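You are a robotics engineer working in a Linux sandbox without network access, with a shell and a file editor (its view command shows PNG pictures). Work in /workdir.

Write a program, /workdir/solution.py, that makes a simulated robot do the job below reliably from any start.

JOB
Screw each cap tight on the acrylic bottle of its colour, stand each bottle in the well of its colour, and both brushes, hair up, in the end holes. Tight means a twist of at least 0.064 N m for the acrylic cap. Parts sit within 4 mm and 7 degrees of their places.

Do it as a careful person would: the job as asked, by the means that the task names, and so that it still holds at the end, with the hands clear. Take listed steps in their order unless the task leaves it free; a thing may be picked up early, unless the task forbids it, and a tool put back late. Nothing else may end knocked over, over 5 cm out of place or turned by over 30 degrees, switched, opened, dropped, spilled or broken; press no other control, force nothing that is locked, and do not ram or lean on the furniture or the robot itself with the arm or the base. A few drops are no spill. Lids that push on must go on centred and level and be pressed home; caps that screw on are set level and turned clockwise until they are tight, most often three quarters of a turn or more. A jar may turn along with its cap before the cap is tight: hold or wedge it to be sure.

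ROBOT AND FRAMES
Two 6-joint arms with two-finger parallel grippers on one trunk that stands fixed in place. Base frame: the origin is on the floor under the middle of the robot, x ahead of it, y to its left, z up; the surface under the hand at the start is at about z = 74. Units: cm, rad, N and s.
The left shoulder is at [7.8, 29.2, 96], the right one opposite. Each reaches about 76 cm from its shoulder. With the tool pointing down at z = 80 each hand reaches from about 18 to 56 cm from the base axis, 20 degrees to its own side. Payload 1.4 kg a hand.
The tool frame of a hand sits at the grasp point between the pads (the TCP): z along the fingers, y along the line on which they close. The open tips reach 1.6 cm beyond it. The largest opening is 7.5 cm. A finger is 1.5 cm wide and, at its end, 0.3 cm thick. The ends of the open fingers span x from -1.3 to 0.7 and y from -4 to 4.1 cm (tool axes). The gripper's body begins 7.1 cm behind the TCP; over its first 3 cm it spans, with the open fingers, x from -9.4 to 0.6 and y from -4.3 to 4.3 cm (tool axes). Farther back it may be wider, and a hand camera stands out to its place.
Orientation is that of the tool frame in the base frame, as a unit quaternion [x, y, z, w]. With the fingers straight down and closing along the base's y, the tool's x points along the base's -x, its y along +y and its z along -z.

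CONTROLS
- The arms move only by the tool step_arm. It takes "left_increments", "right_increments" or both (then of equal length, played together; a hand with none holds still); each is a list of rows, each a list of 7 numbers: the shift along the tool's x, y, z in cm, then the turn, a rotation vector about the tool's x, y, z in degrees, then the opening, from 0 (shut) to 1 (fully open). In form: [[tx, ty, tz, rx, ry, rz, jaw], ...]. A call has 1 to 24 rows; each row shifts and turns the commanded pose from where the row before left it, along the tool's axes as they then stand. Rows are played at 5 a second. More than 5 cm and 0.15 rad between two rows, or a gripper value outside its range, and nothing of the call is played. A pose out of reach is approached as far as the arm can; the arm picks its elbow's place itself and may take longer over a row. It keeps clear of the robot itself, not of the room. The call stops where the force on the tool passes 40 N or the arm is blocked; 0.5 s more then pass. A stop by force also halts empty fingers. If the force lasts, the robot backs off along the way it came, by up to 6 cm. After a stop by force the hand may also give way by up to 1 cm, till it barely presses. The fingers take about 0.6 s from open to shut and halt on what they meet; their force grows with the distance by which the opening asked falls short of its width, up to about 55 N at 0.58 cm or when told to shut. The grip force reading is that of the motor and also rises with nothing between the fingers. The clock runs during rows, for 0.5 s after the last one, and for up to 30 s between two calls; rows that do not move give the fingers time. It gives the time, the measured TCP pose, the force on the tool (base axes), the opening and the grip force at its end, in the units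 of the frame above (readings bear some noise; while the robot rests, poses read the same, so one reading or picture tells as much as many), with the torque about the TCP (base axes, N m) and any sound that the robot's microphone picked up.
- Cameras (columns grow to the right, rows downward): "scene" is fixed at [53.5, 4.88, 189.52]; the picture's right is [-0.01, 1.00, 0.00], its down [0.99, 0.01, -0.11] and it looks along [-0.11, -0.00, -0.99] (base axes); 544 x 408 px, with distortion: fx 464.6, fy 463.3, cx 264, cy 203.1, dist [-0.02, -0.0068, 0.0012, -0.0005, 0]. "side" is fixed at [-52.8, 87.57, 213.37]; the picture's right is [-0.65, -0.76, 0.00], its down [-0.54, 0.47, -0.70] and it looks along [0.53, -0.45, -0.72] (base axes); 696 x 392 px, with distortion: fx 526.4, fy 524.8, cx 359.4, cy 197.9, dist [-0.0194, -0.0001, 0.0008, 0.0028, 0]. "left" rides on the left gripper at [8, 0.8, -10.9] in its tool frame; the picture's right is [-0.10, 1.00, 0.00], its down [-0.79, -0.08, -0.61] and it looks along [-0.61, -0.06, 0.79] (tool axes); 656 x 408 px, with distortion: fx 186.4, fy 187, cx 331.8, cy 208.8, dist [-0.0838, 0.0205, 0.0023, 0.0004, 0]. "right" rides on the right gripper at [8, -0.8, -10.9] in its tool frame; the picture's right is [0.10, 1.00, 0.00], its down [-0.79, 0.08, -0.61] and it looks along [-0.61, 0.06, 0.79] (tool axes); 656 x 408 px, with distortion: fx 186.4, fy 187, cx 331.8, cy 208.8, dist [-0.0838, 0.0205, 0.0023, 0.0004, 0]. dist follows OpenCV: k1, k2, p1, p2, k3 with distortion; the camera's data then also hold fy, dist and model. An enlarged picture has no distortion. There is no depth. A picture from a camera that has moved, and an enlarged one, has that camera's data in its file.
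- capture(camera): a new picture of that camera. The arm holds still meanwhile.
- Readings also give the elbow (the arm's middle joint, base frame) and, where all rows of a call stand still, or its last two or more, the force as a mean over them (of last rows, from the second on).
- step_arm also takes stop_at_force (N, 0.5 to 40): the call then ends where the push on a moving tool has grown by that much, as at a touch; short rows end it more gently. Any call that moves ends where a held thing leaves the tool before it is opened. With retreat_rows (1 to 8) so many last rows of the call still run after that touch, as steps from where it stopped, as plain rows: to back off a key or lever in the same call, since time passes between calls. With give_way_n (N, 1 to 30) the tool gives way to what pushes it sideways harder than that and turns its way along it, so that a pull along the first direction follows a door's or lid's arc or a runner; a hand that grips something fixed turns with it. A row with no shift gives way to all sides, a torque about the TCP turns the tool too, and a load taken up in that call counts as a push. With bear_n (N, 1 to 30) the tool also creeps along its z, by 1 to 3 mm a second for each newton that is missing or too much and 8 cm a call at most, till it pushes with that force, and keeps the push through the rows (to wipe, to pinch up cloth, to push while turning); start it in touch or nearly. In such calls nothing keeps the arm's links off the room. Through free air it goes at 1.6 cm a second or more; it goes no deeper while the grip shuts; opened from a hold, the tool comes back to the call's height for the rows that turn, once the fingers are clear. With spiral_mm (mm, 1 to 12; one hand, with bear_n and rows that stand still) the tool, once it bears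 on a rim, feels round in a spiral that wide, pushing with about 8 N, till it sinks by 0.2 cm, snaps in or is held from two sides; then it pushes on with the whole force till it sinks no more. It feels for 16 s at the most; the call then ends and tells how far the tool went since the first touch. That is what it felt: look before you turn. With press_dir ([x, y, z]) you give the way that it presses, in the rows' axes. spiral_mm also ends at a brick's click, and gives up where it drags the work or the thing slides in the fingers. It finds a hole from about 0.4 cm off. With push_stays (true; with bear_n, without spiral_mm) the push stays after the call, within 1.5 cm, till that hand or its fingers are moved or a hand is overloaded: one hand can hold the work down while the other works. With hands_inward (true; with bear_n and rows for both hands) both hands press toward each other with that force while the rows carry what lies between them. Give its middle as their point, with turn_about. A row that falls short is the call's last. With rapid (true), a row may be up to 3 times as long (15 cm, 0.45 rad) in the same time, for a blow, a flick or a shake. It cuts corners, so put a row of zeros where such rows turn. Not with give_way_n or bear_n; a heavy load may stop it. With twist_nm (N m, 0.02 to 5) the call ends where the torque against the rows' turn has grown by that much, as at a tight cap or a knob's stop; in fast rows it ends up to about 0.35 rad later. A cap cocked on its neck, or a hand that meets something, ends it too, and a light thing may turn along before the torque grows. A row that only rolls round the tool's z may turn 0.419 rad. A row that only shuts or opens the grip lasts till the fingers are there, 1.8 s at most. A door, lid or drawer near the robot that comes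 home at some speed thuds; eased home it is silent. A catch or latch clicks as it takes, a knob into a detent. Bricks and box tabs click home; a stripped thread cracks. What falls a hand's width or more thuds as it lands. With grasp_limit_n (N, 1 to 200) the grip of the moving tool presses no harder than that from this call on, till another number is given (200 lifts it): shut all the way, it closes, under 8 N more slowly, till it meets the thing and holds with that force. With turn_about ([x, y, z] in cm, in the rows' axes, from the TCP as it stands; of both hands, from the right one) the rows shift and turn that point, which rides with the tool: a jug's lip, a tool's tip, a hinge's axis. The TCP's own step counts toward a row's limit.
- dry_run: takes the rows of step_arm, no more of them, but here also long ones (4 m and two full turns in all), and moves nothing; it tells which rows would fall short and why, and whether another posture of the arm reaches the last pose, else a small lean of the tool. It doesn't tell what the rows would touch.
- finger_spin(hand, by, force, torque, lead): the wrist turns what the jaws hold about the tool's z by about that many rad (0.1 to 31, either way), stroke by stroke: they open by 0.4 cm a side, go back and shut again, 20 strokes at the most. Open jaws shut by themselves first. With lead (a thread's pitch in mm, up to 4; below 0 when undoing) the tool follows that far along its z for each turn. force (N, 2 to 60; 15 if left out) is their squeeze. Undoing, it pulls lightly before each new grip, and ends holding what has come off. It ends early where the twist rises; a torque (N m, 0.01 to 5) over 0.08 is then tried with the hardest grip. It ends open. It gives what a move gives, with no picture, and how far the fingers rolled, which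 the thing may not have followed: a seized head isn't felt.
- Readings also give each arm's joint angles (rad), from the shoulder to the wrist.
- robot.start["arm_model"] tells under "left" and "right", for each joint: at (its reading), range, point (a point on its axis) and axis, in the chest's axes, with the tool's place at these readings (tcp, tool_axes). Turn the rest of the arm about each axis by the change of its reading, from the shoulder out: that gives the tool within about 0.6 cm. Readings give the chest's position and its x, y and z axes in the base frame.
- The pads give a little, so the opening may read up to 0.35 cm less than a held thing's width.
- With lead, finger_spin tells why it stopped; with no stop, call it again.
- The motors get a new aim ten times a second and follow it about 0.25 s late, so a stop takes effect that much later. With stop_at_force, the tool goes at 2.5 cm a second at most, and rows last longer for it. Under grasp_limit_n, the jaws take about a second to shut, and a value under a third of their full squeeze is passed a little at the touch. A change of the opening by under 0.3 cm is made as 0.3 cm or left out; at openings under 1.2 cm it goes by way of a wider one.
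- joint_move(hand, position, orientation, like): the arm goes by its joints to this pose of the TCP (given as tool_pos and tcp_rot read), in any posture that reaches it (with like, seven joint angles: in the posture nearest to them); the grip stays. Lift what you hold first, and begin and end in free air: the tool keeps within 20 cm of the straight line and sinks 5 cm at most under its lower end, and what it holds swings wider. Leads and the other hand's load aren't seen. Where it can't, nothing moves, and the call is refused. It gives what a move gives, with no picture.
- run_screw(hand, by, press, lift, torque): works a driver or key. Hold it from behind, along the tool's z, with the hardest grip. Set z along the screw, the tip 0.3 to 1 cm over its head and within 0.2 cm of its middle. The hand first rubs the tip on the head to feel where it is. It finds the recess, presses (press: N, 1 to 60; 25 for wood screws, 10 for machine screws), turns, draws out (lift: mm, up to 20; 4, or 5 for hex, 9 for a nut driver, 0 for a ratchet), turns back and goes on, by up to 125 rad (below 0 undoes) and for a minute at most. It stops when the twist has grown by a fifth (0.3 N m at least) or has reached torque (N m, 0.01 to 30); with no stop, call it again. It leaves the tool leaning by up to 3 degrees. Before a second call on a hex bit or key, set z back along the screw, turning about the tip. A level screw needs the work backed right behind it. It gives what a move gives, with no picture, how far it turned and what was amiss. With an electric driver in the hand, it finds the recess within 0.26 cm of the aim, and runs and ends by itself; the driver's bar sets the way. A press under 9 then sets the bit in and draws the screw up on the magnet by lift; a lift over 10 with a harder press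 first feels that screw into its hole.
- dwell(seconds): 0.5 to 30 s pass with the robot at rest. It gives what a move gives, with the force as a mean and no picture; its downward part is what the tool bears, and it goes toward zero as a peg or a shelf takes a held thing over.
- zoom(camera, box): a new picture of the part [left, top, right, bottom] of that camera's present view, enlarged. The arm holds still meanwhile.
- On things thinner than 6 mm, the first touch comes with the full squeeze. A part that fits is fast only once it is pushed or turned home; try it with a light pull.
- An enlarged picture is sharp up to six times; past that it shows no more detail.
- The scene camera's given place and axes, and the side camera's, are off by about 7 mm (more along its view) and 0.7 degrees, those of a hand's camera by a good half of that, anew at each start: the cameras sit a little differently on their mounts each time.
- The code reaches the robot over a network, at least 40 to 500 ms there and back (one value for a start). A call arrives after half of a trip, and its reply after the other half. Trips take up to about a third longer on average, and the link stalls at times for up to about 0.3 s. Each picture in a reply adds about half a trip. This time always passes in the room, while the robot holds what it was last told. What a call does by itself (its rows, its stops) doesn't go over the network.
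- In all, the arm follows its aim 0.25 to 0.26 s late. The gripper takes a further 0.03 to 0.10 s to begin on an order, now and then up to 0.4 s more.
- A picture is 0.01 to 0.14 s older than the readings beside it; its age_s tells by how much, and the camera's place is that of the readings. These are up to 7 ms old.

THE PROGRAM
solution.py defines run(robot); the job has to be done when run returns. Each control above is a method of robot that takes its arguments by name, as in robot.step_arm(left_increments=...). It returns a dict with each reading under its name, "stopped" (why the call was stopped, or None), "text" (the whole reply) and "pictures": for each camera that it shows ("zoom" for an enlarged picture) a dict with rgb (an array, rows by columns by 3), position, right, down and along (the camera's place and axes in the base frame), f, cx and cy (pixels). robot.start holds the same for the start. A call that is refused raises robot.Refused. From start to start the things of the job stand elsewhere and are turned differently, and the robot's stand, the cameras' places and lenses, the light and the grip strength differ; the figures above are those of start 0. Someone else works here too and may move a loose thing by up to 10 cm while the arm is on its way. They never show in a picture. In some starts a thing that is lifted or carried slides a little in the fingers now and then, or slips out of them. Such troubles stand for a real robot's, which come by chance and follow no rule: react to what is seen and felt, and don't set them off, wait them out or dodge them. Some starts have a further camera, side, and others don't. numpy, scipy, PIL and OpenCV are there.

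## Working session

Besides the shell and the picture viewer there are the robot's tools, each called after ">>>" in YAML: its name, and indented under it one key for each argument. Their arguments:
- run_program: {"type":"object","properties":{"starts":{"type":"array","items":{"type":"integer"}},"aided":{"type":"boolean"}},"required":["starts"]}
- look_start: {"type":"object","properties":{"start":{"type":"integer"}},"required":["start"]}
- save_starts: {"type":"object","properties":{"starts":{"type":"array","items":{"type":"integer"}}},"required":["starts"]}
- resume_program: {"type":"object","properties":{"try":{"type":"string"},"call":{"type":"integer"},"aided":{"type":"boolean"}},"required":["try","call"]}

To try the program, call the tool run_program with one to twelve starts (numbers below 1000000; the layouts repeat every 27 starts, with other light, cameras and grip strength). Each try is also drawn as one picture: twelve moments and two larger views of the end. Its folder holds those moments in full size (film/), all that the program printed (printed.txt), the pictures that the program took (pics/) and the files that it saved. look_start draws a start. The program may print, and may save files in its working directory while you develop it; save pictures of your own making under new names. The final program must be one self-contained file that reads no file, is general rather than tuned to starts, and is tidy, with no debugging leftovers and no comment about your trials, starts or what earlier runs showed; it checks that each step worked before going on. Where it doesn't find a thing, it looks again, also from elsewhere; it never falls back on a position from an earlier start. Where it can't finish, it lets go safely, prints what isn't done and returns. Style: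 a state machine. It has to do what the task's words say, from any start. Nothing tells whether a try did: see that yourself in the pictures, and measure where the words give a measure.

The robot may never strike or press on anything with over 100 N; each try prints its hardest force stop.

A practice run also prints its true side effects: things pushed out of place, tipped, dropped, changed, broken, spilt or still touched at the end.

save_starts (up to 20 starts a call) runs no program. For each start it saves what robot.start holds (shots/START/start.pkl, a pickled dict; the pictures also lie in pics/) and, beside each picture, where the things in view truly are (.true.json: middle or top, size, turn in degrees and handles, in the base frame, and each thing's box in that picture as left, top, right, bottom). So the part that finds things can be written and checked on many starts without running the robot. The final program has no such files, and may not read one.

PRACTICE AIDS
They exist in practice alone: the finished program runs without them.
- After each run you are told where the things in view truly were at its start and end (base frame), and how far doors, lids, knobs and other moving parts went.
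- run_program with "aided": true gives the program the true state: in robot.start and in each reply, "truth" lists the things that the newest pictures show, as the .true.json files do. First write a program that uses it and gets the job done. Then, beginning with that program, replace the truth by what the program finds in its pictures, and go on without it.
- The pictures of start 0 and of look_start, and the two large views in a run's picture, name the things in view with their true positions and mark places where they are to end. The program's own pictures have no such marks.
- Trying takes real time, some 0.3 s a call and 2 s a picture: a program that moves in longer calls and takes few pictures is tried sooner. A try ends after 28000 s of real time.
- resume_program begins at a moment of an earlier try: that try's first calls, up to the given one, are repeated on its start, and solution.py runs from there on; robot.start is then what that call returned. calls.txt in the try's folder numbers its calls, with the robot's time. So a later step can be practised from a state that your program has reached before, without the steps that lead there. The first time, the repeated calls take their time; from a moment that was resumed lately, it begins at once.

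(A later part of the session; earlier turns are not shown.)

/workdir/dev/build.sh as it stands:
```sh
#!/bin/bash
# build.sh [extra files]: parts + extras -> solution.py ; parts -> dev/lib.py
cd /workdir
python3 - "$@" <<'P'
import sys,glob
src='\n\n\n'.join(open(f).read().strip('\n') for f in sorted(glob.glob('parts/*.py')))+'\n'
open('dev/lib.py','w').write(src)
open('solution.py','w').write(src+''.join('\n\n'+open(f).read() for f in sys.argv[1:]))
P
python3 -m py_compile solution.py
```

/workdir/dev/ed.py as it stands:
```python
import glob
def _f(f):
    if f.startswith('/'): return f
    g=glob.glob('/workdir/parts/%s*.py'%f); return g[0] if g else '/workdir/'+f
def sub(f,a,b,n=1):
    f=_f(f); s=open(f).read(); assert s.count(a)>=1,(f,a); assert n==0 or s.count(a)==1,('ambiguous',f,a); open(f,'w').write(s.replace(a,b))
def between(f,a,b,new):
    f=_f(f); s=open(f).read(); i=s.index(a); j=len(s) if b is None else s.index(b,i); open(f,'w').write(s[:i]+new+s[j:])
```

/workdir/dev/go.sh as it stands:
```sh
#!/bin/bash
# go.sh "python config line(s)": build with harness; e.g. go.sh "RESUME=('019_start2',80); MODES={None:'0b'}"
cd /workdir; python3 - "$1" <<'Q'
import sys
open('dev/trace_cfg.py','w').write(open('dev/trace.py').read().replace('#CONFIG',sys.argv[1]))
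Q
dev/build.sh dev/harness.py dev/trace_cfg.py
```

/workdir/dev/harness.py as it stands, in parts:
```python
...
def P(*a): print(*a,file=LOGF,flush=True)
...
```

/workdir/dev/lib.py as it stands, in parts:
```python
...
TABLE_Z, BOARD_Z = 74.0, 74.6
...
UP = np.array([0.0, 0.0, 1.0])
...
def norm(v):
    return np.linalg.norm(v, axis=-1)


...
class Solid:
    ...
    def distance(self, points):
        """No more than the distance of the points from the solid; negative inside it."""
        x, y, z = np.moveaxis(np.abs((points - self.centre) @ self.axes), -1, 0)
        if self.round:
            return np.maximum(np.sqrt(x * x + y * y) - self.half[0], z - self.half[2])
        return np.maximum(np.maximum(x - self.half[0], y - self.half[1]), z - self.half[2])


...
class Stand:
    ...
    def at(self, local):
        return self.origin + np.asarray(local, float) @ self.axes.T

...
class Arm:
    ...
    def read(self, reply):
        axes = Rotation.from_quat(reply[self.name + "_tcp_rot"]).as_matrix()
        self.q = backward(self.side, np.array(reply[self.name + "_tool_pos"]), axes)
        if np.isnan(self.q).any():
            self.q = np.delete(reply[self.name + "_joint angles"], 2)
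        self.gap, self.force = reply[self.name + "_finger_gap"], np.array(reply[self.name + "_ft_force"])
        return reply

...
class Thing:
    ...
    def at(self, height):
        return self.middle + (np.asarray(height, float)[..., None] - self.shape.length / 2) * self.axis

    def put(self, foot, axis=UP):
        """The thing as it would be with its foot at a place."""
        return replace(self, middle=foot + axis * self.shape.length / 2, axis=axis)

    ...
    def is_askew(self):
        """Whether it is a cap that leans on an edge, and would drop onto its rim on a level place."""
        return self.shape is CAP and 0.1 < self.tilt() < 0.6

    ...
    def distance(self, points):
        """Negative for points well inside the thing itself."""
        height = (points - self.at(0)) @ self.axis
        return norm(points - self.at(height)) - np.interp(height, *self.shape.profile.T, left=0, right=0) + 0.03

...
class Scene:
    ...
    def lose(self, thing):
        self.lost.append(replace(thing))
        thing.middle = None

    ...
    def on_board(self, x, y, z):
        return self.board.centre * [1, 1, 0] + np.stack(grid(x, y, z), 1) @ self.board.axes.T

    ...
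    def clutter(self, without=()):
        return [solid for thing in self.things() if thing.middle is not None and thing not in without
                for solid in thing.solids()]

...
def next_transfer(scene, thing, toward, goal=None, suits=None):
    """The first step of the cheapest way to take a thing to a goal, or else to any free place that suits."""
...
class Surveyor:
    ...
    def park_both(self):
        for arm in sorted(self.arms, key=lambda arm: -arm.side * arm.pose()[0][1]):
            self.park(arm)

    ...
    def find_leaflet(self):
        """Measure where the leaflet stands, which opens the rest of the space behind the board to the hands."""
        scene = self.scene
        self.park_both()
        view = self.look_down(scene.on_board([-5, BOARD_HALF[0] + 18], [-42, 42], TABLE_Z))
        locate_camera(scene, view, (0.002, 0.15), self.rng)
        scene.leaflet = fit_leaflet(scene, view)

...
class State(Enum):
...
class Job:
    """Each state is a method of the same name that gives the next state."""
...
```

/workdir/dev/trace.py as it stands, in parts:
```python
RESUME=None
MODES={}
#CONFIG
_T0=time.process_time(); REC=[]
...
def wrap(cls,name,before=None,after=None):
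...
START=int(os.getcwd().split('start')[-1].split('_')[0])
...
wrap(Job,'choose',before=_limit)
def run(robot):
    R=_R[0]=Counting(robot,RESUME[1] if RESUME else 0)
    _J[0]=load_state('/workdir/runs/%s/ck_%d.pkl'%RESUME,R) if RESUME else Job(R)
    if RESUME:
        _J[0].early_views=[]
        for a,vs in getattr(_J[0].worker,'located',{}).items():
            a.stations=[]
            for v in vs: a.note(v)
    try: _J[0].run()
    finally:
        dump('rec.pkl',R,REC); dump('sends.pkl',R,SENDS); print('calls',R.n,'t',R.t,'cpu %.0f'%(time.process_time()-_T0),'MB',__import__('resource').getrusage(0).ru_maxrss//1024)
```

```bash
cd /workdir; python3 - <<'P'
import glob,re,numpy as np
np.set_printoptions(precision=1,suppress=True)
def arr(s): return np.array([float(x) for x in s.split()])
n=0
for f in sorted(glob.glob('runs/0[23]*/log.txt')):
    L=open(f).read().split('\n'); last=None; trouble=None; first=True
    pos={}; board=None
    for i,l in enumerate(L):
        m=re.match(r'PICK call (\d+).*?cpu \d+ (the \w+ of well \d|a brush) .* from \[(.*?)\]',l)
        if m: last=(m.group(1),m.group(2),arr(m.group(3))); n+=1
        if '!!!' in l and last and ('not to be seen where' in l or 'no longer where' in l):
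            trouble=(last,l)
        m=re.match(r'\s+(the \w+ of well \d|a brush) [\d.]+ \(array\(\[(.*?)\]\)',l)
        if m and trouble and m.group(1)==trouble[0][1] and trouble[0][1] in trouble[1]:
            p=arr(m.group(2).replace(',',' ')); o=trouble[0][2]
            r=lambda p: min(np.hypot(p[0]-6,p[1]-30*k) for k in(1,-1))
            print(f.split('/')[1],'call',trouble[0][0],m.group(1),o,'->',p,'d',(p-o)[:2],'%.1f'%np.hypot(*(p-o)[:2]),'reach %.0f -> %.0f'%(r(o),r(p))); trouble=None
P
```

```text
020_start13 call 83 the cap of well 1 [31.2 -9.9 75.6] -> [ 45.6 -25.7  75.7] d [ 14.4 -15.7] 21.3 reach 32 -> 40
020_start26 call 312 the cap of well 4 [ 18.4 -13.4  75.6] -> [ 18.4 -13.4  75.7] d [-0.  0.] 0.0 reach 21 -> 21
020_start26 call 358 the cap of well 4 [ 18.4 -13.4  75.7] -> [ 18.4 -13.5  75.6] d [ 0.  -0.1] 0.1 reach 21 -> 21
020_start26 call 403 the cap of well 4 [ 18.4 -13.5  75.6] -> [ 18.4 -13.4  75.6] d [-0.1  0. ] 0.1 reach 21 -> 21
020_start26 call 449 the cap of well 4 [ 18.4 -13.4  75.6] -> [ 18.4 -13.4  75.6] d [ 0.1 -0. ] 0.1 reach 21 -> 21
020_start26 call 496 the cap of well 4 [ 18.4 -13.4  75.6] -> [ 18.4 -13.4  75.7] d [0. 0.] 0.0 reach 21 -> 21
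020_start26 call 542 the cap of well 4 [ 18.4 -13.4  75.7] -> [ 18.4 -13.4  75.7] d [ 0. -0.] 0.0 reach 21 -> 21
020_start26 call 586 the cap of well 4 [ 18.4 -13.4  75.7] -> [ 18.4 -13.4  75.6] d [-0.  0.] 0.0 reach 21 -> 21
020_start26 call 632 the cap of well 4 [ 18.4 -13.4  75.6] -> [ 18.4 -13.4  75.6] d [-0.  0.] 0.0 reach 21 -> 21
020_start26 call 680 the cap of well 4 [ 18.4 -13.4  75.6] -> [ 18.4 -13.5  75.6] d [ 0.1 -0.1] 0.1 reach 21 -> 21
020_start26 call 726 the cap of well 4 [ 18.4 -13.5  75.6] -> [ 18.4 -13.4  75.6] d [-0.  0.] 0.0 reach 21 -> 21
020_start9 call 150 the bottle of well 4 [24.1 25.6 79. ] -> [24.1 25.5 79. ] d [ 0. -0.] 0.0 reach 19 -> 19
021_start1 call 308 a brush [31.7  4.4 76.2] -> [49.  19.1 85. ] d [17.3 14.7] 22.7 reach 36 -> 44
021_start13 call 453 the bottle of well 2 [46.5 30.6 79.5] -> [46.5 30.6 79.5] d [-0. -0.] 0.0 reach 41 -> 41
024_start1 call 225 the cap of well 4 [60.7  2.  75.5] -> [60.7  2.  75.5] d [-0.  0.] 0.0 reach 61 -> 61
024_start5 call 602 a brush [31.5 -6.6 76.4] -> [48.2  8.6 85. ] d [16.7 15.1] 22.5 reach 35 -> 47
026_start17 call 495 the cap of well 4 [ 40.6 -37.   75.7] -> [ 40.5 -29.1  75.6] d [-0.1  7.9] 8.0 reach 35 -> 34
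026_start17 call 669 the cap of well 5 [43.8 38.7 75.2] -> [43.8 38.2 75.5] d [ 0.  -0.4] 0.4 reach 39 -> 39
026_start18 call 222 the cap of well 2 [ 58.4 -35.3  75.7] -> [ 58.4 -35.3  75.7] d [-0.  0.] 0.0 reach 53 -> 53
029_start31 call 653 the cap of well 4 [ 21.8 -19.4  75.5] -> [ 21.8 -19.4  75.5] d [0. 0.] 0.0 reach 19 -> 19
029_start31 call 695 the cap of well 4 [ 21.8 -19.4  75.5] -> [ 21.8 -19.4  75.5] d [ 0. -0.] 0.0 reach 19 -> 19
029_start31 call 739 the cap of well 4 [ 21.8 -19.4  75.5] -> [ 21.8 -19.4  75.5] d [0. 0.] 0.0 reach 19 -> 19
029_start31 call 783 the cap of well 4 [ 21.8 -19.4  75.5] -> [ 21.7 -19.4  75.5] d [-0.  0.] 0.0 reach 19 -> 19
029_start33 call 109 the cap of well 1 [ 25.4 -21.4  75.7] -> [ 33.3 -21.2  75.7] d [7.9 0.1] 7.9 reach 21 -> 29
029_start33 call 804 the cap of well 4 [18.  -8.  75.7] -> [18.2 -8.  75.6] d [ 0.1 -0.1] 0.2 reach 25 -> 25
029_start33 call 848 the cap of well 4 [18.2 -8.  75.6] -> [18.  -8.  75.7] d [-0.2  0. ] 0.2 reach 25 -> 25
029_start33 call 892 the cap of well 4 [18.  -8.  75.7] -> [18.  -8.  75.6] d [-0.  0.] 0.0 reach 25 -> 25
029_start33 call 936 the cap of well 4 [18.  -8.  75.6] -> [18.1 -8.  75.7] d [0.1 0. ] 0.1 reach 25 -> 25
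029_start33 call 979 the cap of well 4 [18.1 -8.  75.7] -> [18.1 -8.  75.6] d [ 0.  -0.1] 0.1 reach 25 -> 25
029_start33 call 1019 the cap of well 4 [18.1 -8.  75.6] -> [18.  -8.  75.7] d [-0.1  0.1] 0.1 reach 25 -> 25
029_start37 call 919 the bottle of well 4 [36.4 24.6 79.5] -> [51.  14.2 76.4] d [ 14.7 -10.4] 18.0 reach 31 -> 48
030_start60 call 533 the bottle of well 4 [31.6 55.5 75.6] -> [ 40.3 -14.9  77.2] d [  8.6 -70.5] 71.0 reach 36 -> 37
030_start60 call 754 the cap of well 4 [17.4 -6.8 75.4] -> [17.7 -7.  75.6] d [ 0.3 -0.1] 0.3 reach 26 -> 26
030_start60 call 797 the cap of well 4 [17.7 -7.  75.6] -> [17.5 -7.  75.6] d [-0.1  0. ] 0.1 reach 26 -> 26
030_start60 call 841 the cap of well 4 [17.5 -7.  75.6] -> [17.6 -6.9 75.6] d [0.1 0. ] 0.1 reach 26 -> 26
030_start60 call 886 the cap of well 4 [17.6 -6.9 75.6] -> [17.7 -6.9 75.4] d [0. 0.] 0.0 reach 26 -> 26
030_start63 call 630 the cap of well 5 [35.  10.6 75.7] -> [33.7 13.3 75.6] d [-1.3  2.7] 3.0 reach 35 -> 32
030_start67 call 433 the cap of well 3 [41.9 13.8 75.6] -> [43.7 19.1 75.6] d [1.9 5.2] 5.6 reach 39 -> 39
030_start75 call 364 the cap of well 3 [49.2 17.4 75.7] -> [45.5 22.4 75.6] d [-3.8  4.9] 6.2 reach 45 -> 40
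031_start107 call 731 the cap of well 4 [ 20.  -16.2  75.6] -> [ 16.  -23.9  75.6] d [-4.  -7.7] 8.7 reach 20 -> 12
031_start65 call 127 the cap of well 1 [ 49.8 -13.4  75.7] -> [ 44.3 -21.3  75.7] d [-5.5 -7.8] 9.6 reach 47 -> 39
033_start201 call 259 the cap of well 2 [39.2 15.9 75.7] -> [40.6 24.2 75.7] d [1.4 8.3] 8.4 reach 36 -> 35
034_start297 call 595 the cap of well 4 [ 35.1 -20.9  75.6] -> [ 37.7 -16.5  75.6] d [2.6 4.4] 5.0 reach 31 -> 34
034_start303 call 384 the cap of well 3 [39.7 40.4 75.7] -> [45.1 37.3 75.7] d [ 5.4 -3.1] 6.2 reach 35 -> 40
034_start311 call 268 the cap of well 2 [40.  20.8 75.9] -> [47.4 21.1 75.7] d [7.4 0.3] 7.4 reach 35 -> 42
034_start323 call 277 the cap of well 2 [ 26.1 -22.9  75.7] -> [ 23.8 -16.8  75.6] d [-2.3  6.1] 6.5 reach 21 -> 22
035_start336 call 229 a brush [41.5 32.1 78.6] -> [56.4 18.5 85.1] d [ 14.9 -13.6] 20.2 reach 36 -> 52
035_start336 call 271 a brush [41.4 31.2 78. ] -> [56.4 18.4 85.1] d [ 15.  -12.8] 19.8 reach 35 -> 52
035_start336 call 313 a brush [41.3 31.4 77.8] -> [56.4 18.4 85.1] d [ 15.1 -12.9] 19.9 reach 35 -> 52
035_start336 call 356 a brush [41.3 31.4 78. ] -> [56.4 18.4 85.1] d [ 15.1 -12.9] 19.9 reach 35 -> 52
035_start336 call 398 a brush [41.4 31.3 78.2] -> [56.4 18.4 85.1] d [ 15.  -12.9] 19.8 reach 35 -> 52
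035_start336 call 440 a brush [41.4 31.3 78.3] -> [56.4 18.4 85.1] d [ 15.  -12.9] 19.8 reach 35 -> 52
```

```bash
cd /workdir; python3 - <<'P'
import sys; sys.path.insert(0,'dev')
from ed import *
sub('dev/trace.py','RESUME=None\n','RESUME=None\nPUT=()\n')
sub('dev/trace.py','def run(robot):','''_choose=Job.choose; _goal=[]
def _put(job):
    sc=job.scene
    if START not in PUT or _goal==[None]: return _choose(job)
    if not _goal:
        job.worker.find_leaflet(); rng=np.random.default_rng(START); P('LEAFLET',sc.leaflet and sc.leaflet.centre-sc.leaflet.axes@[40,0,14])
        for k in range(200):
            p=sc.on_board(16.5+rng.uniform(1.8,8.5),rng.uniform(-34,34),TABLE_Z)[0]
            if not 1.8<sc.leaflet.distance(p)<(4.5 if START%2 else 9) or min(s.distance(p+UP) for s in sc.clutter())<2.5: continue
            cap=min([c for c in sc.caps if not c.is_askew()],key=lambda c:norm(c.middle-p)+50*(c.middle[1]*p[1]<0))
            if next_transfer(sc,cap,p,cap.put(p)): _goal.extend([cap,p]); MODES[START]=str(cap.paint); P('PUT',cap,p,'leaflet at %.1f'%(sc.leaflet.distance(p)+.6)); break
    cap,p=_goal
    if norm(cap.at(0)-p)<1.2:
        _goal[:]=[None]; job.worker.park_both(); sc.lose(cap); sc.leaflet=None; cap.failures+=1; job.searches=0; P('FORGOTTEN'); return State.SURVEY
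    job.transfer=next_transfer(sc,cap,p,cap.put(p)); job.subject,job.origin=cap,replace(cap)
    return State.PICK
Job.choose=_put
wrap(Surveyor,'find_leaflet',after=lambda r,w: P('  leaflet',w.scene.leaflet and w.scene.leaflet.centre-w.scene.leaflet.axes@[40,0,14]))
def run(robot):''')
P
dev/go.sh "PUT=(432,433,434,437,439,441,442,447,449,453,456); MODES={409:'4'}"
```

```text
(no output)
```

>>> run_program:
  starts: [409,432,433,434,437,439,441,442,447,449,453,456]
  aided: true

```text
start 409: the program ran to its end; ended at 499 s after 276 calls; force stops 0; side effects: none; picture: runs/037_start409/film.png
truly, at the start (base frame, cm): acrylic bottle middle [26.4, -21.4, 79.0], turned 47.0 degrees; acrylic bottle middle [51.9, 17.5, 79.0], turned -150.0 degrees; acrylic bottle middle [27.0, -11.7, 79.0], turned -90.0 degrees; acrylic bottle middle [31.0, 33.4, 79.0], turned -74.0 degrees; acrylic bottle middle [51.4, 36.2, 79.0], turned -113.0 degrees; shader brush middle [26.0, 8.3, 76.3], turned -1.0 degrees; shader brush middle [30.8, 8.3, 76.3], turned -1.0 degrees; acrylic cap middle [55.0, 26.3, 75.5], turned -22.0 degrees; acrylic cap middle [20.5, -18.6, 75.4], turned -142.0 degrees; acrylic cap middle [30.6, 43.2, 75.6], turned 78.0 degrees; acrylic cap middle [35.5, -13.6, 75.6], turned 16.0 degrees; acrylic cap middle [21.0, 8.9, 75.5], turned -61.0 degrees; painting board middle [38.0, 8.0, 75.1], turned -90.0 degrees; paint stand middle [42.6, 8.0, 77.9], turned -90.0 degrees; paint stand leaflet middle [69.7, -1.3, 87.3], turned -99.0 degrees
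truly, at the end (base frame, cm): acrylic bottle middle [43.1, 18.9, 79.6], turned 75.0 degrees; acrylic bottle middle [51.9, 17.5, 79.0], turned -150.0 degrees; acrylic bottle middle [27.0, -11.7, 79.0], turned -90.0 degrees; acrylic bottle middle [31.0, 33.4, 79.0], turned -75.0 degrees; acrylic bottle middle [51.4, 36.2, 79.0], turned -113.0 degrees; shader brush middle [26.0, 8.2, 76.3], turned -1.0 degrees; shader brush middle [30.8, 8.2, 76.3], turned -1.0 degrees; acrylic cap middle [43.1, 18.9, 84.0], turned -27.0 degrees; acrylic cap middle [20.5, -18.6, 75.4], turned -142.0 degrees; acrylic cap middle [30.6, 43.2, 75.6], turned 78.0 degrees; acrylic cap middle [35.5, -13.6, 75.6], turned 16.0 degrees; acrylic cap middle [20.9, 8.9, 75.5], turned -61.0 degrees
Not done: the cap on the bottle of well 1 is not tight.
Not done: the cap on the bottle of well 2 is not tight.
Not done: the cap on the bottle of well 3 is not tight.
Not done: the cap on the bottle of well 4 is not tight.
Not done: the bottle of well 1 is not in its place.
Not done: the bottle of well 2 is not in its place.
Not done: the bottle of well 3 is not in its place.
Not done: the bottle of well 4 is not in its place.
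Not done: a brush is not in its place.
Not done: a brush is not in its place.
calls 276 t 499.1 cpu 35 MB 299

start 432: the program ran to its end; ended at 692 s after 351 calls; force stops 0; side effects: none; picture: runs/037_start432/film.png
truly, at the start (base frame, cm): acrylic bottle middle [39.0, -31.0, 79.0], turned 178.0 degrees; acrylic bottle middle [55.5, 17.2, 79.0], turned -157.0 degrees; acrylic bottle middle [32.7, -36.3, 79.0], turned 143.0 degrees; acrylic bottle middle [39.6, 49.9, 75.7], turned 176.0 degrees; acrylic bottle middle [47.3, 35.9, 79.0], turned 0.0 degrees; shader brush middle [31.0, 3.3, 76.3], turned -1.0 degrees; shader brush middle [35.8, 3.3, 76.3], turned -1.0 degrees; acrylic cap middle [60.1, 22.9, 75.5], turned 9.0 degrees; acrylic cap middle [34.0, -20.2, 75.6], turned 165.0 degrees; acrylic cap middle [40.3, 18.3, 75.6], turned 125.0 degrees; acrylic cap middle [49.6, -29.9, 75.6], turned 10.0 degrees; acrylic cap middle [54.3, -5.1, 75.6], turned -61.0 degrees; painting board middle [43.0, 3.0, 75.1], turned -90.0 degrees; paint stand middle [47.6, 3.0, 77.9], turned -90.0 degrees
truly, at the end (base frame, cm): acrylic bottle middle [39.0, -31.0, 79.0], turned 178.0 degrees; acrylic bottle middle [55.5, 17.2, 79.0], turned -157.0 degrees; acrylic bottle middle [32.7, -36.3, 79.0], turned 143.0 degrees; acrylic bottle middle [39.6, 49.9, 75.7], turned 176.0 degrees; acrylic bottle middle [47.9, -7.9, 79.6], turned -19.0 degrees; shader brush middle [30.9, 3.2, 76.3], turned -1.0 degrees; shader brush middle [35.7, 3.2, 76.3], turned -1.0 degrees; acrylic cap middle [60.1, 22.9, 75.5], turned 9.0 degrees; acrylic cap middle [34.0, -20.2, 75.6], turned 165.0 degrees; acrylic cap middle [40.3, 18.3, 75.6], turned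 125.0 degrees; acrylic cap middle [49.6, -29.9, 75.6], turned 10.0 degrees; acrylic cap middle [47.9, -7.9, 84.0], turned -5.0 degrees
Not done: the cap on the bottle of well 2 is not tight.
Not done: the cap on the bottle of well 3 is not tight.
Not done: the cap on the bottle of well 4 is not tight.
Not done: the cap on the bottle of well 5 is not tight.
Not done: the bottle of well 2 is not in its place.
Not done: the bottle of well 3 is not in its place.
Not done: the bottle of well 4 is not in its place.
Not done: the bottle of well 5 is not in its place.
Not done: a brush is not in its place.
Not done: a brush is not in its place.
calls 351 t 691.9 cpu 51 MB 294

start 433: the program ran to its end; ended at 752 s after 351 calls; force stops 0; side effects: none; picture: runs/037_start433/film.png
truly, at the start (base frame, cm): acrylic bottle middle [28.8, -26.7, 79.0], turned 78.0 degrees; acrylic bottle middle [40.6, 17.3, 79.0], turned -66.0 degrees; acrylic bottle middle [54.8, -22.6, 79.0], turned -35.0 degrees; acrylic bottle middle [35.3, 37.7, 79.0], turned 142.0 degrees; acrylic bottle middle [30.9, 28.3, 79.0], turned 83.0 degrees; shader brush middle [31.0, 3.3, 76.3], turned -1.0 degrees; shader brush middle [35.8, 3.3, 76.3], turned -1.0 degrees; acrylic cap middle [45.7, 22.7, 75.6], turned 104.0 degrees; acrylic cap middle [60.0, 1.2, 75.5], turned -79.0 degrees; acrylic cap middle [45.2, 29.4, 75.6], turned 102.0 degrees; acrylic cap middle [26.0, -0.1, 75.5], turned 169.0 degrees; acrylic cap middle [48.7, -27.1, 75.6], turned 96.0 degrees; painting board middle [43.0, 3.0, 75.1], turned -90.0 degrees; paint stand middle [47.6, 3.0, 77.9], turned -90.0 degrees
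truly, at the end (base frame, cm): acrylic bottle middle [28.8, -26.7, 79.0], turned 78.0 degrees; acrylic bottle middle [40.6, 17.3, 79.0], turned -66.0 degrees; acrylic bottle middle [54.8, -22.6, 79.0], turned -35.0 degrees; acrylic bottle middle [35.3, 37.7, 79.0], turned 142.0 degrees; acrylic bottle middle [48.1, -7.8, 79.6], turned 127.0 degrees; shader brush middle [31.0, 3.2, 76.3], turned -1.0 degrees; shader brush middle [35.8, 3.2, 76.3], turned -1.0 degrees; acrylic cap middle [45.7, 22.7, 75.6], turned 104.0 degrees; acrylic cap middle [60.0, 1.2, 75.5], turned -79.0 degrees; acrylic cap middle [45.2, 29.4, 75.6], turned 102.0 degrees; acrylic cap middle [26.0, -0.1, 75.5], turned 169.0 degrees; acrylic cap middle [48.1, -7.8, 84.0], turned -39.0 degrees
Not done: the cap on the bottle of well 2 is not tight.
Not done: the cap on the bottle of well 3 is not tight.
Not done: the cap on the bottle of well 4 is not tight.
Not done: the cap on the bottle of well 5 is not tight.
Not done: the bottle of well 2 is not in its place.
Not done: the bottle of well 3 is not in its place.
Not done: the bottle of well 4 is not in its place.
Not done: the bottle of well 5 is not in its place.
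Not done: a brush is not in its place.
Not done: a brush is not in its place.
calls 351 t 752.1 cpu 51 MB 311

start 434: the program ran to its end; ended at 599 s after 345 calls; force stops 0; side effects: none; picture: runs/037_start434/film.png
truly, at the start (base frame, cm): acrylic bottle middle [57.5, -4.3, 79.0], turned 109.0 degrees; acrylic bottle middle [40.7, 41.3, 79.0], turned -31.0 degrees; acrylic bottle middle [30.7, -35.0, 79.0], turned -47.0 degrees; acrylic bottle middle [33.7, 27.5, 79.0], turned 140.0 degrees; acrylic bottle middle [50.5, 33.1, 79.0], turned 89.0 degrees; shader brush middle [31.0, 3.3, 76.3], turned -1.0 degrees; shader brush middle [35.8, 3.3, 76.3], turned -1.0 degrees; acrylic cap middle [32.1, -11.0, 75.6], turned -27.0 degrees; acrylic cap middle [39.5, -31.0, 75.6], turned 132.0 degrees; acrylic cap middle [56.4, 19.0, 75.6], turned -172.0 degrees; acrylic cap middle [32.8, -17.4, 75.6], turned 142.0 degrees; acrylic cap middle [41.4, -19.4, 75.6], turned 103.0 degrees; painting board middle [43.0, 3.0, 75.1], turned -90.0 degrees; paint stand middle [47.6, 3.0, 77.9], turned -90.0 degrees
truly, at the end (base frame, cm): acrylic bottle middle [57.5, -4.3, 79.0], turned 109.0 degrees; acrylic bottle middle [40.7, 41.3, 79.0], turned -31.0 degrees; acrylic bottle middle [48.1, 3.1, 79.6], turned -16.0 degrees; acrylic bottle middle [33.7, 27.5, 79.0], turned 140.0 degrees; acrylic bottle middle [50.5, 33.1, 79.0], turned 89.0 degrees; shader brush middle [30.9, 3.3, 76.3], turned -1.0 degrees; shader brush middle [35.7, 3.3, 76.3], turned -1.0 degrees; acrylic cap middle [32.1, -11.0, 75.6], turned -27.0 degrees; acrylic cap middle [39.5, -31.0, 75.6], turned 132.0 degrees; acrylic cap middle [48.1, 3.1, 84.0], turned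 147.0 degrees; acrylic cap middle [32.8, -17.4, 75.6], turned 142.0 degrees; acrylic cap middle [41.4, -19.4, 75.6], turned 103.0 degrees
Not done: the cap on the bottle of well 1 is not tight.
Not done: the cap on the bottle of well 2 is not tight.
Not done: the cap on the bottle of well 4 is not tight.
Not done: the cap on the bottle of well 5 is not tight.
Not done: the bottle of well 1 is not in its place.
Not done: the bottle of well 2 is not in its place.
Not done: the bottle of well 4 is not in its place.
Not done: the bottle of well 5 is not in its place.
Not done: a brush is not in its place.
Not done: a brush is not in its place.
calls 345 t 598.8 cpu 49 MB 294

start 437: the program ran to its end; ended at 661 s after 361 calls; force stops 0; side effects: none; picture: runs/037_start437/film.png
truly, at the start (base frame, cm): acrylic bottle middle [54.4, -15.8, 79.0], turned -151.0 degrees; acrylic bottle middle [29.6, 10.1, 79.0], turned -1.0 degrees; acrylic bottle middle [47.2, -30.7, 79.0], turned -180.0 degrees; acrylic bottle middle [49.6, 31.7, 79.0], turned 144.0 degrees; acrylic bottle middle [56.1, 17.7, 79.0], turned 4.0 degrees; shader brush middle [31.0, -6.7, 76.3], turned -1.0 degrees; shader brush middle [35.8, -6.7, 76.3], turned -1.0 degrees; acrylic cap middle [55.5, 1.8, 75.6], turned 170.0 degrees; acrylic cap middle [49.7, -41.6, 75.6], turned 175.0 degrees; acrylic cap middle [47.5, 15.8, 75.6], turned 122.0 degrees; acrylic cap middle [48.4, -35.5, 75.6], turned -106.0 degrees; acrylic cap middle [39.8, -47.7, 75.5], turned 85.0 degrees; paint stand middle [47.6, -7.0, 77.9], turned -90.0 degrees; painting board middle [43.0, -7.0, 75.1], turned -90.0 degrees
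truly, at the end (base frame, cm): acrylic bottle middle [47.9, 3.7, 79.6], turned -28.0 degrees; acrylic bottle middle [29.6, 10.1, 79.0], turned -1.0 degrees; acrylic bottle middle [47.2, -30.7, 79.0], turned -180.0 degrees; acrylic bottle middle [49.6, 31.7, 79.0], turned 144.0 degrees; acrylic bottle middle [56.1, 17.7, 79.0], turned 4.0 degrees; shader brush middle [31.0, -6.8, 76.3], turned -1.0 degrees; shader brush middle [35.8, -6.8, 76.3], turned -1.0 degrees; acrylic cap middle [47.9, 3.7, 84.0], turned -67.0 degrees; acrylic cap middle [49.7, -41.6, 75.6], turned 175.0 degrees; acrylic cap middle [47.5, 15.8, 75.6], turned 122.0 degrees; acrylic cap middle [48.4, -35.5, 75.6], turned -106.0 degrees; acrylic cap middle [39.8, -47.7, 75.5], turned 85.0 degrees
Not done: the cap on the bottle of well 1 is not tight.
Not done: the cap on the bottle of well 2 is not tight.
Not done: the cap on the bottle of well 3 is not tight.
Not done: the cap on the bottle of well 4 is not tight.
Not done: the bottle of well 1 is not in its place.
Not done: the bottle of well 2 is not in its place.
Not done: the bottle of well 3 is not in its place.
Not done: the bottle of well 4 is not in its place.
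Not done: a brush is not in its place.
Not done: a brush is not in its place.
calls 361 t 661.2 cpu 52 MB 297

start 439: the program ran to its end; ended at 691 s after 381 calls; force stops 0; side effects: none; picture: runs/037_start439/film.png
truly, at the start (base frame, cm): acrylic bottle middle [27.4, -16.2, 79.0], turned 179.0 degrees; acrylic bottle middle [57.9, -2.5, 79.0], turned 56.0 degrees; acrylic bottle middle [39.3, -17.8, 79.0], turned 64.0 degrees; acrylic bottle middle [41.2, 20.1, 79.0], turned 76.0 degrees; acrylic bottle middle [36.3, 30.8, 79.0], turned -15.0 degrees; shader brush middle [31.0, -1.7, 76.3], turned -1.0 degrees; shader brush middle [35.8, -1.7, 76.3], turned -1.0 degrees; acrylic cap middle [26.9, 16.4, 75.6], turned 60.0 degrees; acrylic cap middle [57.4, -11.6, 75.6], turned 11.0 degrees; acrylic cap middle [31.7, 23.1, 75.6], turned 55.0 degrees; acrylic cap middle [28.2, -25.5, 75.6], turned 61.0 degrees; acrylic cap middle [36.1, -25.0, 75.6], turned -179.0 degrees; painting board middle [43.0, -2.0, 75.1], turned -90.0 degrees; paint stand middle [47.6, -2.0, 77.9], turned -90.0 degrees
truly, at the end (base frame, cm): acrylic bottle middle [27.4, -16.2, 79.0], turned 179.0 degrees; acrylic bottle middle [47.9, 3.3, 79.6], turned 134.0 degrees; acrylic bottle middle [39.3, -17.8, 79.0], turned 64.0 degrees; acrylic bottle middle [41.2, 20.1, 79.0], turned 76.0 degrees; acrylic bottle middle [36.3, 30.8, 79.0], turned -15.0 degrees; shader brush middle [31.0, -1.7, 76.3], turned -1.0 degrees; shader brush middle [35.8, -1.7, 76.3], turned -1.0 degrees; acrylic cap middle [26.9, 16.4, 75.6], turned 60.0 degrees; acrylic cap middle [47.9, 3.3, 84.0], turned 179.0 degrees; acrylic cap middle [31.7, 23.1, 75.6], turned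 55.0 degrees; acrylic cap middle [28.2, -25.5, 75.6], turned 61.0 degrees; acrylic cap middle [36.1, -25.0, 75.6], turned -179.0 degrees
Not done: the cap on the bottle of well 1 is not tight.
Not done: the cap on the bottle of well 2 is not tight.
Not done: the cap on the bottle of well 3 is not tight.
Not done: the cap on the bottle of well 5 is not tight.
Not done: the bottle of well 1 is not in its place.
Not done: the bottle of well 2 is not in its place.
Not done: the bottle of well 3 is not in its place.
Not done: the bottle of well 5 is not in its place.
Not done: a brush is not in its place.
Not done: a brush is not in its place.
calls 381 t 691.3 cpu 56 MB 292

start 441: the program ran to its end; ended at 619 s after 310 calls; force stops 0; side effects: none; picture: runs/037_start441/film.png
truly, at the start (base frame, cm): acrylic bottle middle [37.0, -26.0, 79.0], turned -41.0 degrees; acrylic bottle middle [24.3, 26.7, 79.0], turned 70.0 degrees; acrylic bottle middle [26.2, -30.2, 79.0], turned 30.0 degrees; acrylic bottle middle [43.4, 43.7, 79.0], turned 76.0 degrees; acrylic bottle middle [26.2, 47.7, 79.0], turned 82.0 degrees; shader brush middle [26.0, 8.3, 76.3], turned -1.0 degrees; shader brush middle [30.8, 8.3, 76.3], turned -1.0 degrees; acrylic cap middle [35.3, 10.2, 75.6], turned -168.0 degrees; acrylic cap middle [52.0, -4.1, 75.6], turned 43.0 degrees; acrylic cap middle [39.9, 38.0, 75.6], turned -96.0 degrees; acrylic cap middle [35.0, -31.7, 75.6], turned -19.0 degrees; acrylic cap middle [33.9, -12.3, 75.6], turned -85.0 degrees; paint stand middle [42.6, 8.0, 77.9], turned -90.0 degrees; painting board middle [38.0, 8.0, 75.1], turned -90.0 degrees
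truly, at the end (base frame, cm): acrylic bottle middle [37.0, -26.0, 79.0], turned -41.0 degrees; acrylic bottle middle [43.0, 13.5, 79.6], turned 9.0 degrees; acrylic bottle middle [26.2, -30.2, 79.0], turned 30.0 degrees; acrylic bottle middle [43.4, 43.7, 79.0], turned 76.0 degrees; acrylic bottle middle [26.2, 47.7, 79.0], turned 82.0 degrees; shader brush middle [26.0, 8.3, 76.3], turned -1.0 degrees; shader brush middle [30.8, 8.3, 76.3], turned -1.0 degrees; acrylic cap middle [35.3, 10.2, 75.6], turned -168.0 degrees; acrylic cap middle [43.0, 13.5, 84.0], turned 86.0 degrees; acrylic cap middle [39.9, 38.0, 75.6], turned -96.0 degrees; acrylic cap middle [35.0, -31.7, 75.6], turned -19.0 degrees; acrylic cap middle [33.9, -12.3, 75.6], turned -85.0 degrees
Not done: the cap on the bottle of well 1 is not tight.
Not done: the cap on the bottle of well 2 is not tight.
Not done: the cap on the bottle of well 3 is not tight.
Not done: the cap on the bottle of well 5 is not tight.
Not done: the bottle of well 1 is not in its place.
Not done: the bottle of well 2 is not in its place.
Not done: the bottle of well 3 is not in its place.
Not done: the bottle of well 5 is not in its place.
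Not done: a brush is not in its place.
Not done: a brush is not in its place.
calls 310 t 618.9 cpu 44 MB 297

start 442: the program ran to its end; ended at 732 s after 344 calls; force stops 0; side effects: none; picture: runs/037_start442/film.png
truly, at the start (base frame, cm): acrylic bottle middle [39.3, -7.0, 79.0], turned -34.0 degrees; acrylic bottle middle [38.7, 26.5, 79.0], turned 19.0 degrees; acrylic bottle middle [41.0, -38.5, 75.7], turned 0.0 degrees; acrylic bottle middle [56.0, 29.0, 79.0], turned -156.0 degrees; acrylic bottle middle [32.8, 40.9, 79.0], turned -162.0 degrees; shader brush middle [31.0, 8.3, 76.3], turned -1.0 degrees; shader brush middle [35.8, 8.3, 76.3], turned -1.0 degrees; acrylic cap middle [41.1, 43.1, 75.6], turned 51.0 degrees; acrylic cap middle [25.7, -26.8, 75.4], turned -63.0 degrees; acrylic cap middle [46.0, 27.8, 75.6], turned 83.0 degrees; acrylic cap middle [45.8, -24.9, 75.6], turned 113.0 degrees; acrylic cap middle [30.1, -14.5, 75.6], turned 68.0 degrees; painting board middle [43.0, 8.0, 75.1], turned -90.0 degrees; paint stand middle [47.6, 8.0, 77.9], turned -90.0 degrees
truly, at the end (base frame, cm): acrylic bottle middle [39.3, -7.0, 79.0], turned -34.0 degrees; acrylic bottle middle [38.7, 26.5, 79.0], turned 19.0 degrees; acrylic bottle middle [41.0, -38.5, 75.7], turned 0.0 degrees; acrylic bottle middle [47.9, 2.5, 79.6], turned 150.0 degrees; acrylic bottle middle [32.8, 40.9, 79.0], turned -162.0 degrees; shader brush middle [31.0, 8.2, 76.3], turned -1.0 degrees; shader brush middle [35.8, 8.2, 76.3], turned -1.0 degrees; acrylic cap middle [41.1, 43.1, 75.6], turned 51.0 degrees; acrylic cap middle [25.7, -26.8, 75.4], turned -63.0 degrees; acrylic cap middle [46.0, 27.8, 75.6], turned 83.0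 degrees; acrylic cap middle [47.9, 2.5, 84.0], turned -46.0 degrees; acrylic cap middle [30.1, -14.5, 75.6], turned 68.0 degrees
Not done: the cap on the bottle of well 1 is not tight.
Not done: the cap on the bottle of well 3 is not tight.
Not done: the cap on the bottle of well 4 is not tight.
Not done: the cap on the bottle of well 5 is not tight.
Not done: the bottle of well 1 is not in its place.
Not done: the bottle of well 3 is not in its place.
Not done: the bottle of well 4 is not in its place.
Not done: the bottle of well 5 is not in its place.
Not done: a brush is not in its place.
Not done: a brush is not in its place.
calls 344 t 732.1 cpu 50 MB 297

start 447: the program ran to its end; ended at 781 s after 448 calls; force stops 0; side effects: none; picture: runs/037_start447/film.png
truly, at the start (base frame, cm): acrylic bottle middle [42.6, -27.6, 79.0], turned 23.0 degrees; acrylic bottle middle [41.7, 31.4, 79.0], turned -60.0 degrees; acrylic bottle middle [47.6, -38.9, 79.0], turned 23.0 degrees; acrylic bottle middle [55.1, 10.1, 79.0], turned -30.0 degrees; acrylic bottle middle [48.6, 26.9, 79.0], turned -77.0 degrees; shader brush middle [31.0, -6.7, 76.3], turned -1.0 degrees; shader brush middle [35.8, -6.7, 76.3], turned -1.0 degrees; acrylic cap middle [32.4, 32.9, 75.6], turned -133.0 degrees; acrylic cap middle [25.8, -22.8, 75.5], turned -150.0 degrees; acrylic cap middle [54.9, 15.5, 75.6], turned -8.0 degrees; acrylic cap middle [27.4, -37.9, 75.6], turned -164.0 degrees; acrylic cap middle [31.5, -46.0, 75.6], turned -127.0 degrees; painting board middle [43.0, -7.0, 75.1], turned -90.0 degrees; paint stand middle [47.6, -7.0, 77.9], turned -90.0 degrees
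truly, at the end (base frame, cm): acrylic bottle middle [42.6, -27.6, 79.0], turned 23.0 degrees; acrylic bottle middle [41.7, 31.4, 79.0], turned -60.0 degrees; acrylic bottle middle [47.6, -38.9, 79.0], turned 23.0 degrees; acrylic bottle middle [48.0, -12.4, 79.6], turned -150.0 degrees; acrylic bottle middle [48.6, 26.9, 79.0], turned -77.0 degrees; shader brush middle [30.9, -6.7, 76.3], turned -1.0 degrees; shader brush middle [35.7, -6.7, 76.3], turned -1.0 degrees; acrylic cap middle [32.4, 32.9, 75.6], turned -133.0 degrees; acrylic cap middle [25.8, -22.8, 75.5], turned -150.0 degrees; acrylic cap middle [54.9, 15.5, 75.6], turned -8.0 degrees; acrylic cap middle [48.0, -12.4, 84.0], turned -128.0 degrees; acrylic cap middle [31.5, -46.0, 75.6], turned -127.0 degrees
PICK: the cap of well 2 is not to be seen where it should be
Not done: the cap on the bottle of well 1 is not tight.
Not done: the cap on the bottle of well 3 is not tight.
Not done: the cap on the bottle of well 4 is not tight.
Not done: the cap on the bottle of well 5 is not tight.
Not done: the bottle of well 1 is not in its place.
Not done: the bottle of well 3 is not in its place.
Not done: the bottle of well 4 is not in its place.
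Not done: the bottle of well 5 is not in its place.
Not done: a brush is not in its place.
Not done: a brush is not in its place.
calls 448 t 781.3 cpu 64 MB 296

start 449: the program ran to its end; ended at 543 s after 312 calls; force stops 0; side effects: none; picture: runs/037_start449/film.png
truly, at the start (base frame, cm): acrylic bottle middle [48.5, -22.5, 79.0], turned 158.0 degrees; acrylic bottle middle [47.5, 34.7, 79.0], turned -9.0 degrees; acrylic bottle middle [39.0, -20.4, 79.0], turned -48.0 degrees; acrylic bottle middle [56.0, 5.8, 79.0], turned -44.0 degrees; acrylic bottle middle [43.6, 22.9, 79.0], turned -121.0 degrees; shader brush middle [31.0, -1.7, 76.3], turned -1.0 degrees; shader brush middle [35.8, -1.7, 76.3], turned -1.0 degrees; acrylic cap middle [42.3, 39.1, 75.4], turned -114.0 degrees; acrylic cap middle [39.7, -36.2, 75.6], turned -63.0 degrees; acrylic cap middle [28.4, 28.5, 75.6], turned 25.0 degrees; acrylic cap middle [29.1, -41.9, 75.6], turned 129.0 degrees; acrylic cap middle [54.4, -15.8, 75.6], turned 34.0 degrees; painting board middle [43.0, -2.0, 75.1], turned -90.0 degrees; paint stand middle [47.6, -2.0, 77.9], turned -90.0 degrees
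truly, at the end (base frame, cm): acrylic bottle middle [48.5, -22.5, 79.0], turned 158.0 degrees; acrylic bottle middle [47.5, 34.7, 79.0], turned -9.0 degrees; acrylic bottle middle [48.0, -2.1, 79.6], turned 37.0 degrees; acrylic bottle middle [56.0, 5.8, 79.0], turned -44.0 degrees; acrylic bottle middle [43.6, 22.9, 79.0], turned -121.0 degrees; shader brush middle [31.0, -1.8, 76.3], turned -1.0 degrees; shader brush middle [35.8, -1.8, 76.3], turned -1.0 degrees; acrylic cap middle [42.3, 39.1, 75.4], turned -114.0 degrees; acrylic cap middle [39.7, -36.2, 75.6], turned -63.0 degrees; acrylic cap middle [48.0, -2.1, 84.0], turned 30.0 degrees; acrylic cap middle [29.1, -41.9, 75.6], turned 129.0 degrees; acrylic cap middle [54.4, -15.8, 75.6], turned 34.0 degrees
Not done: the cap on the bottle of well 1 is not tight.
Not done: the cap on the bottle of well 2 is not tight.
Not done: the cap on the bottle of well 4 is not tight.
Not done: the cap on the bottle of well 5 is not tight.
Not done: the bottle of well 1 is not in its place.
Not done: the bottle of well 2 is not in its place.
Not done: the bottle of well 4 is not in its place.
Not done: the bottle of well 5 is not in its place.
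Not done: a brush is not in its place.
Not done: a brush is not in its place.
calls 312 t 542.9 cpu 46 MB 302

start 453: the program ran to its end; ended at 607 s after 330 calls; force stops 0; side effects: none; picture: runs/037_start453/film.png
truly, at the start (base frame, cm): acrylic bottle middle [26.1, -40.9, 79.0], turned -25.0 degrees; acrylic bottle middle [50.1, 0.2, 79.0], turned 5.0 degrees; acrylic bottle middle [35.4, -24.5, 79.0], turned -174.0 degrees; acrylic bottle middle [50.0, 30.0, 79.0], turned 16.0 degrees; acrylic bottle middle [32.5, 45.4, 75.8], turned 177.0 degrees; shader brush middle [26.0, -1.7, 76.3], turned -1.0 degrees; shader brush middle [30.8, -1.7, 76.3], turned -1.0 degrees; acrylic cap middle [53.2, 11.2, 75.6], turned -68.0 degrees; acrylic cap middle [34.9, -41.0, 75.6], turned -2.0 degrees; acrylic cap middle [51.1, 17.3, 75.6], turned 156.0 degrees; acrylic cap middle [21.8, -11.8, 75.6], turned 26.0 degrees; acrylic cap middle [20.2, -35.7, 75.3], turned -169.0 degrees; paint stand middle [42.6, -2.0, 77.9], turned -90.0 degrees; painting board middle [38.0, -2.0, 75.1], turned -90.0 degrees; paint stand leaflet middle [70.3, -12.1, 87.3], turned -78.0 degrees
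truly, at the end (base frame, cm): acrylic bottle middle [26.1, -40.9, 79.0], turned -25.0 degrees; acrylic bottle middle [50.1, 0.2, 79.0], turned 5.0 degrees; acrylic bottle middle [35.4, -24.5, 79.0], turned -174.0 degrees; acrylic bottle middle [42.9, -7.4, 79.6], turned -54.0 degrees; acrylic bottle middle [32.5, 45.4, 75.8], turned 177.0 degrees; shader brush middle [25.9, -1.7, 76.3], turned -1.0 degrees; shader brush middle [30.7, -1.7, 76.3], turned -1.0 degrees; acrylic cap middle [53.2, 11.2, 75.6], turned -68.0 degrees; acrylic cap middle [34.9, -41.0, 75.6], turned -2.0 degrees; acrylic cap middle [51.1, 17.3, 75.6], turned 156.0 degrees; acrylic cap middle [42.9, -7.4, 84.0], turned 167.0 degrees; acrylic cap middle [20.2, -35.7, 75.3], turned -169.0 degrees
Not done: the cap on the bottle of well 1 is not tight.
Not done: the cap on the bottle of well 3 is not tight.
Not done: the cap on the bottle of well 4 is not tight.
Not done: the cap on the bottle of well 5 is not tight.
Not done: the bottle of well 1 is not in its place.
Not done: the bottle of well 3 is not in its place.
Not done: the bottle of well 4 is not in its place.
Not done: the bottle of well 5 is not in its place.
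Not done: a brush is not in its place.
Not done: a brush is not in its place.
calls 330 t 606.9 cpu 50 MB 295

start 456: the program ran to its end; ended at 902 s after 480 calls; force stops 0; side effects: none; picture: runs/037_start456/film.png
truly, at the start (base frame, cm): acrylic bottle middle [26.3, -37.0, 79.0], turned 69.0 degrees; acrylic bottle middle [26.9, 34.8, 79.0], turned -166.0 degrees; acrylic bottle middle [39.4, -41.0, 79.0], turned -66.0 degrees; acrylic bottle middle [25.9, 29.3, 79.0], turned 166.0 degrees; acrylic bottle middle [50.0, 14.0, 79.0], turned 19.0 degrees; shader brush middle [26.0, -1.7, 76.3], turned -1.0 degrees; shader brush middle [30.8, -1.7, 76.3], turned -1.0 degrees; acrylic cap middle [46.2, 35.9, 75.6], turned 44.0 degrees; acrylic cap middle [54.2, -6.7, 75.6], turned 142.0 degrees; acrylic cap middle [20.3, 30.1, 75.4], turned 115.0 degrees; acrylic cap middle [29.7, -42.9, 75.4], turned 128.0 degrees; acrylic cap middle [25.5, -14.7, 75.6], turned -124.0 degrees; paint stand middle [42.6, -2.0, 77.9], turned -90.0 degrees; painting board middle [38.0, -2.0, 75.1], turned -90.0 degrees
truly, at the end (base frame, cm): acrylic bottle middle [26.3, -37.0, 79.0], turned 69.0 degrees; acrylic bottle middle [43.1, 3.4, 79.6], turned 59.0 degrees; acrylic bottle middle [39.4, -41.0, 79.0], turned -66.0 degrees; acrylic bottle middle [25.9, 29.3, 79.0], turned 166.0 degrees; acrylic bottle middle [50.0, 14.0, 79.0], turned 19.0 degrees; shader brush middle [26.0, -1.7, 76.3], turned -1.0 degrees; shader brush middle [30.8, -1.7, 76.3], turned -1.0 degrees; acrylic cap middle [46.2, 35.9, 75.6], turned 44.0 degrees; acrylic cap middle [43.1, 3.4, 84.0], turned 99.0 degrees; acrylic cap middle [20.3, 30.1, 75.4], turned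 115.0 degrees; acrylic cap middle [29.7, -42.9, 75.4], turned 128.0 degrees; acrylic cap middle [25.5, -14.7, 75.6], turned -124.0 degrees
PLACE: the left arm was stopped: stopped in row 10 (left hand): the held thing left the tool; the commanded pose is now the measured one
Not done: the cap on the bottle of well 1 is not tight.
Not done: the cap on the bottle of well 2 is not tight.
Not done: the cap on the bottle of well 3 is not tight.
Not done: the cap on the bottle of well 5 is not tight.
Not done: the bottle of well 1 is not in its place.
Not done: the bottle of well 2 is not in its place.
Not done: the bottle of well 3 is not in its place.
Not done: the bottle of well 5 is not in its place.
Not done: a brush is not in its place.
Not done: a brush is not in its place.
calls 480 t 901.8 cpu 76 MB 300
```

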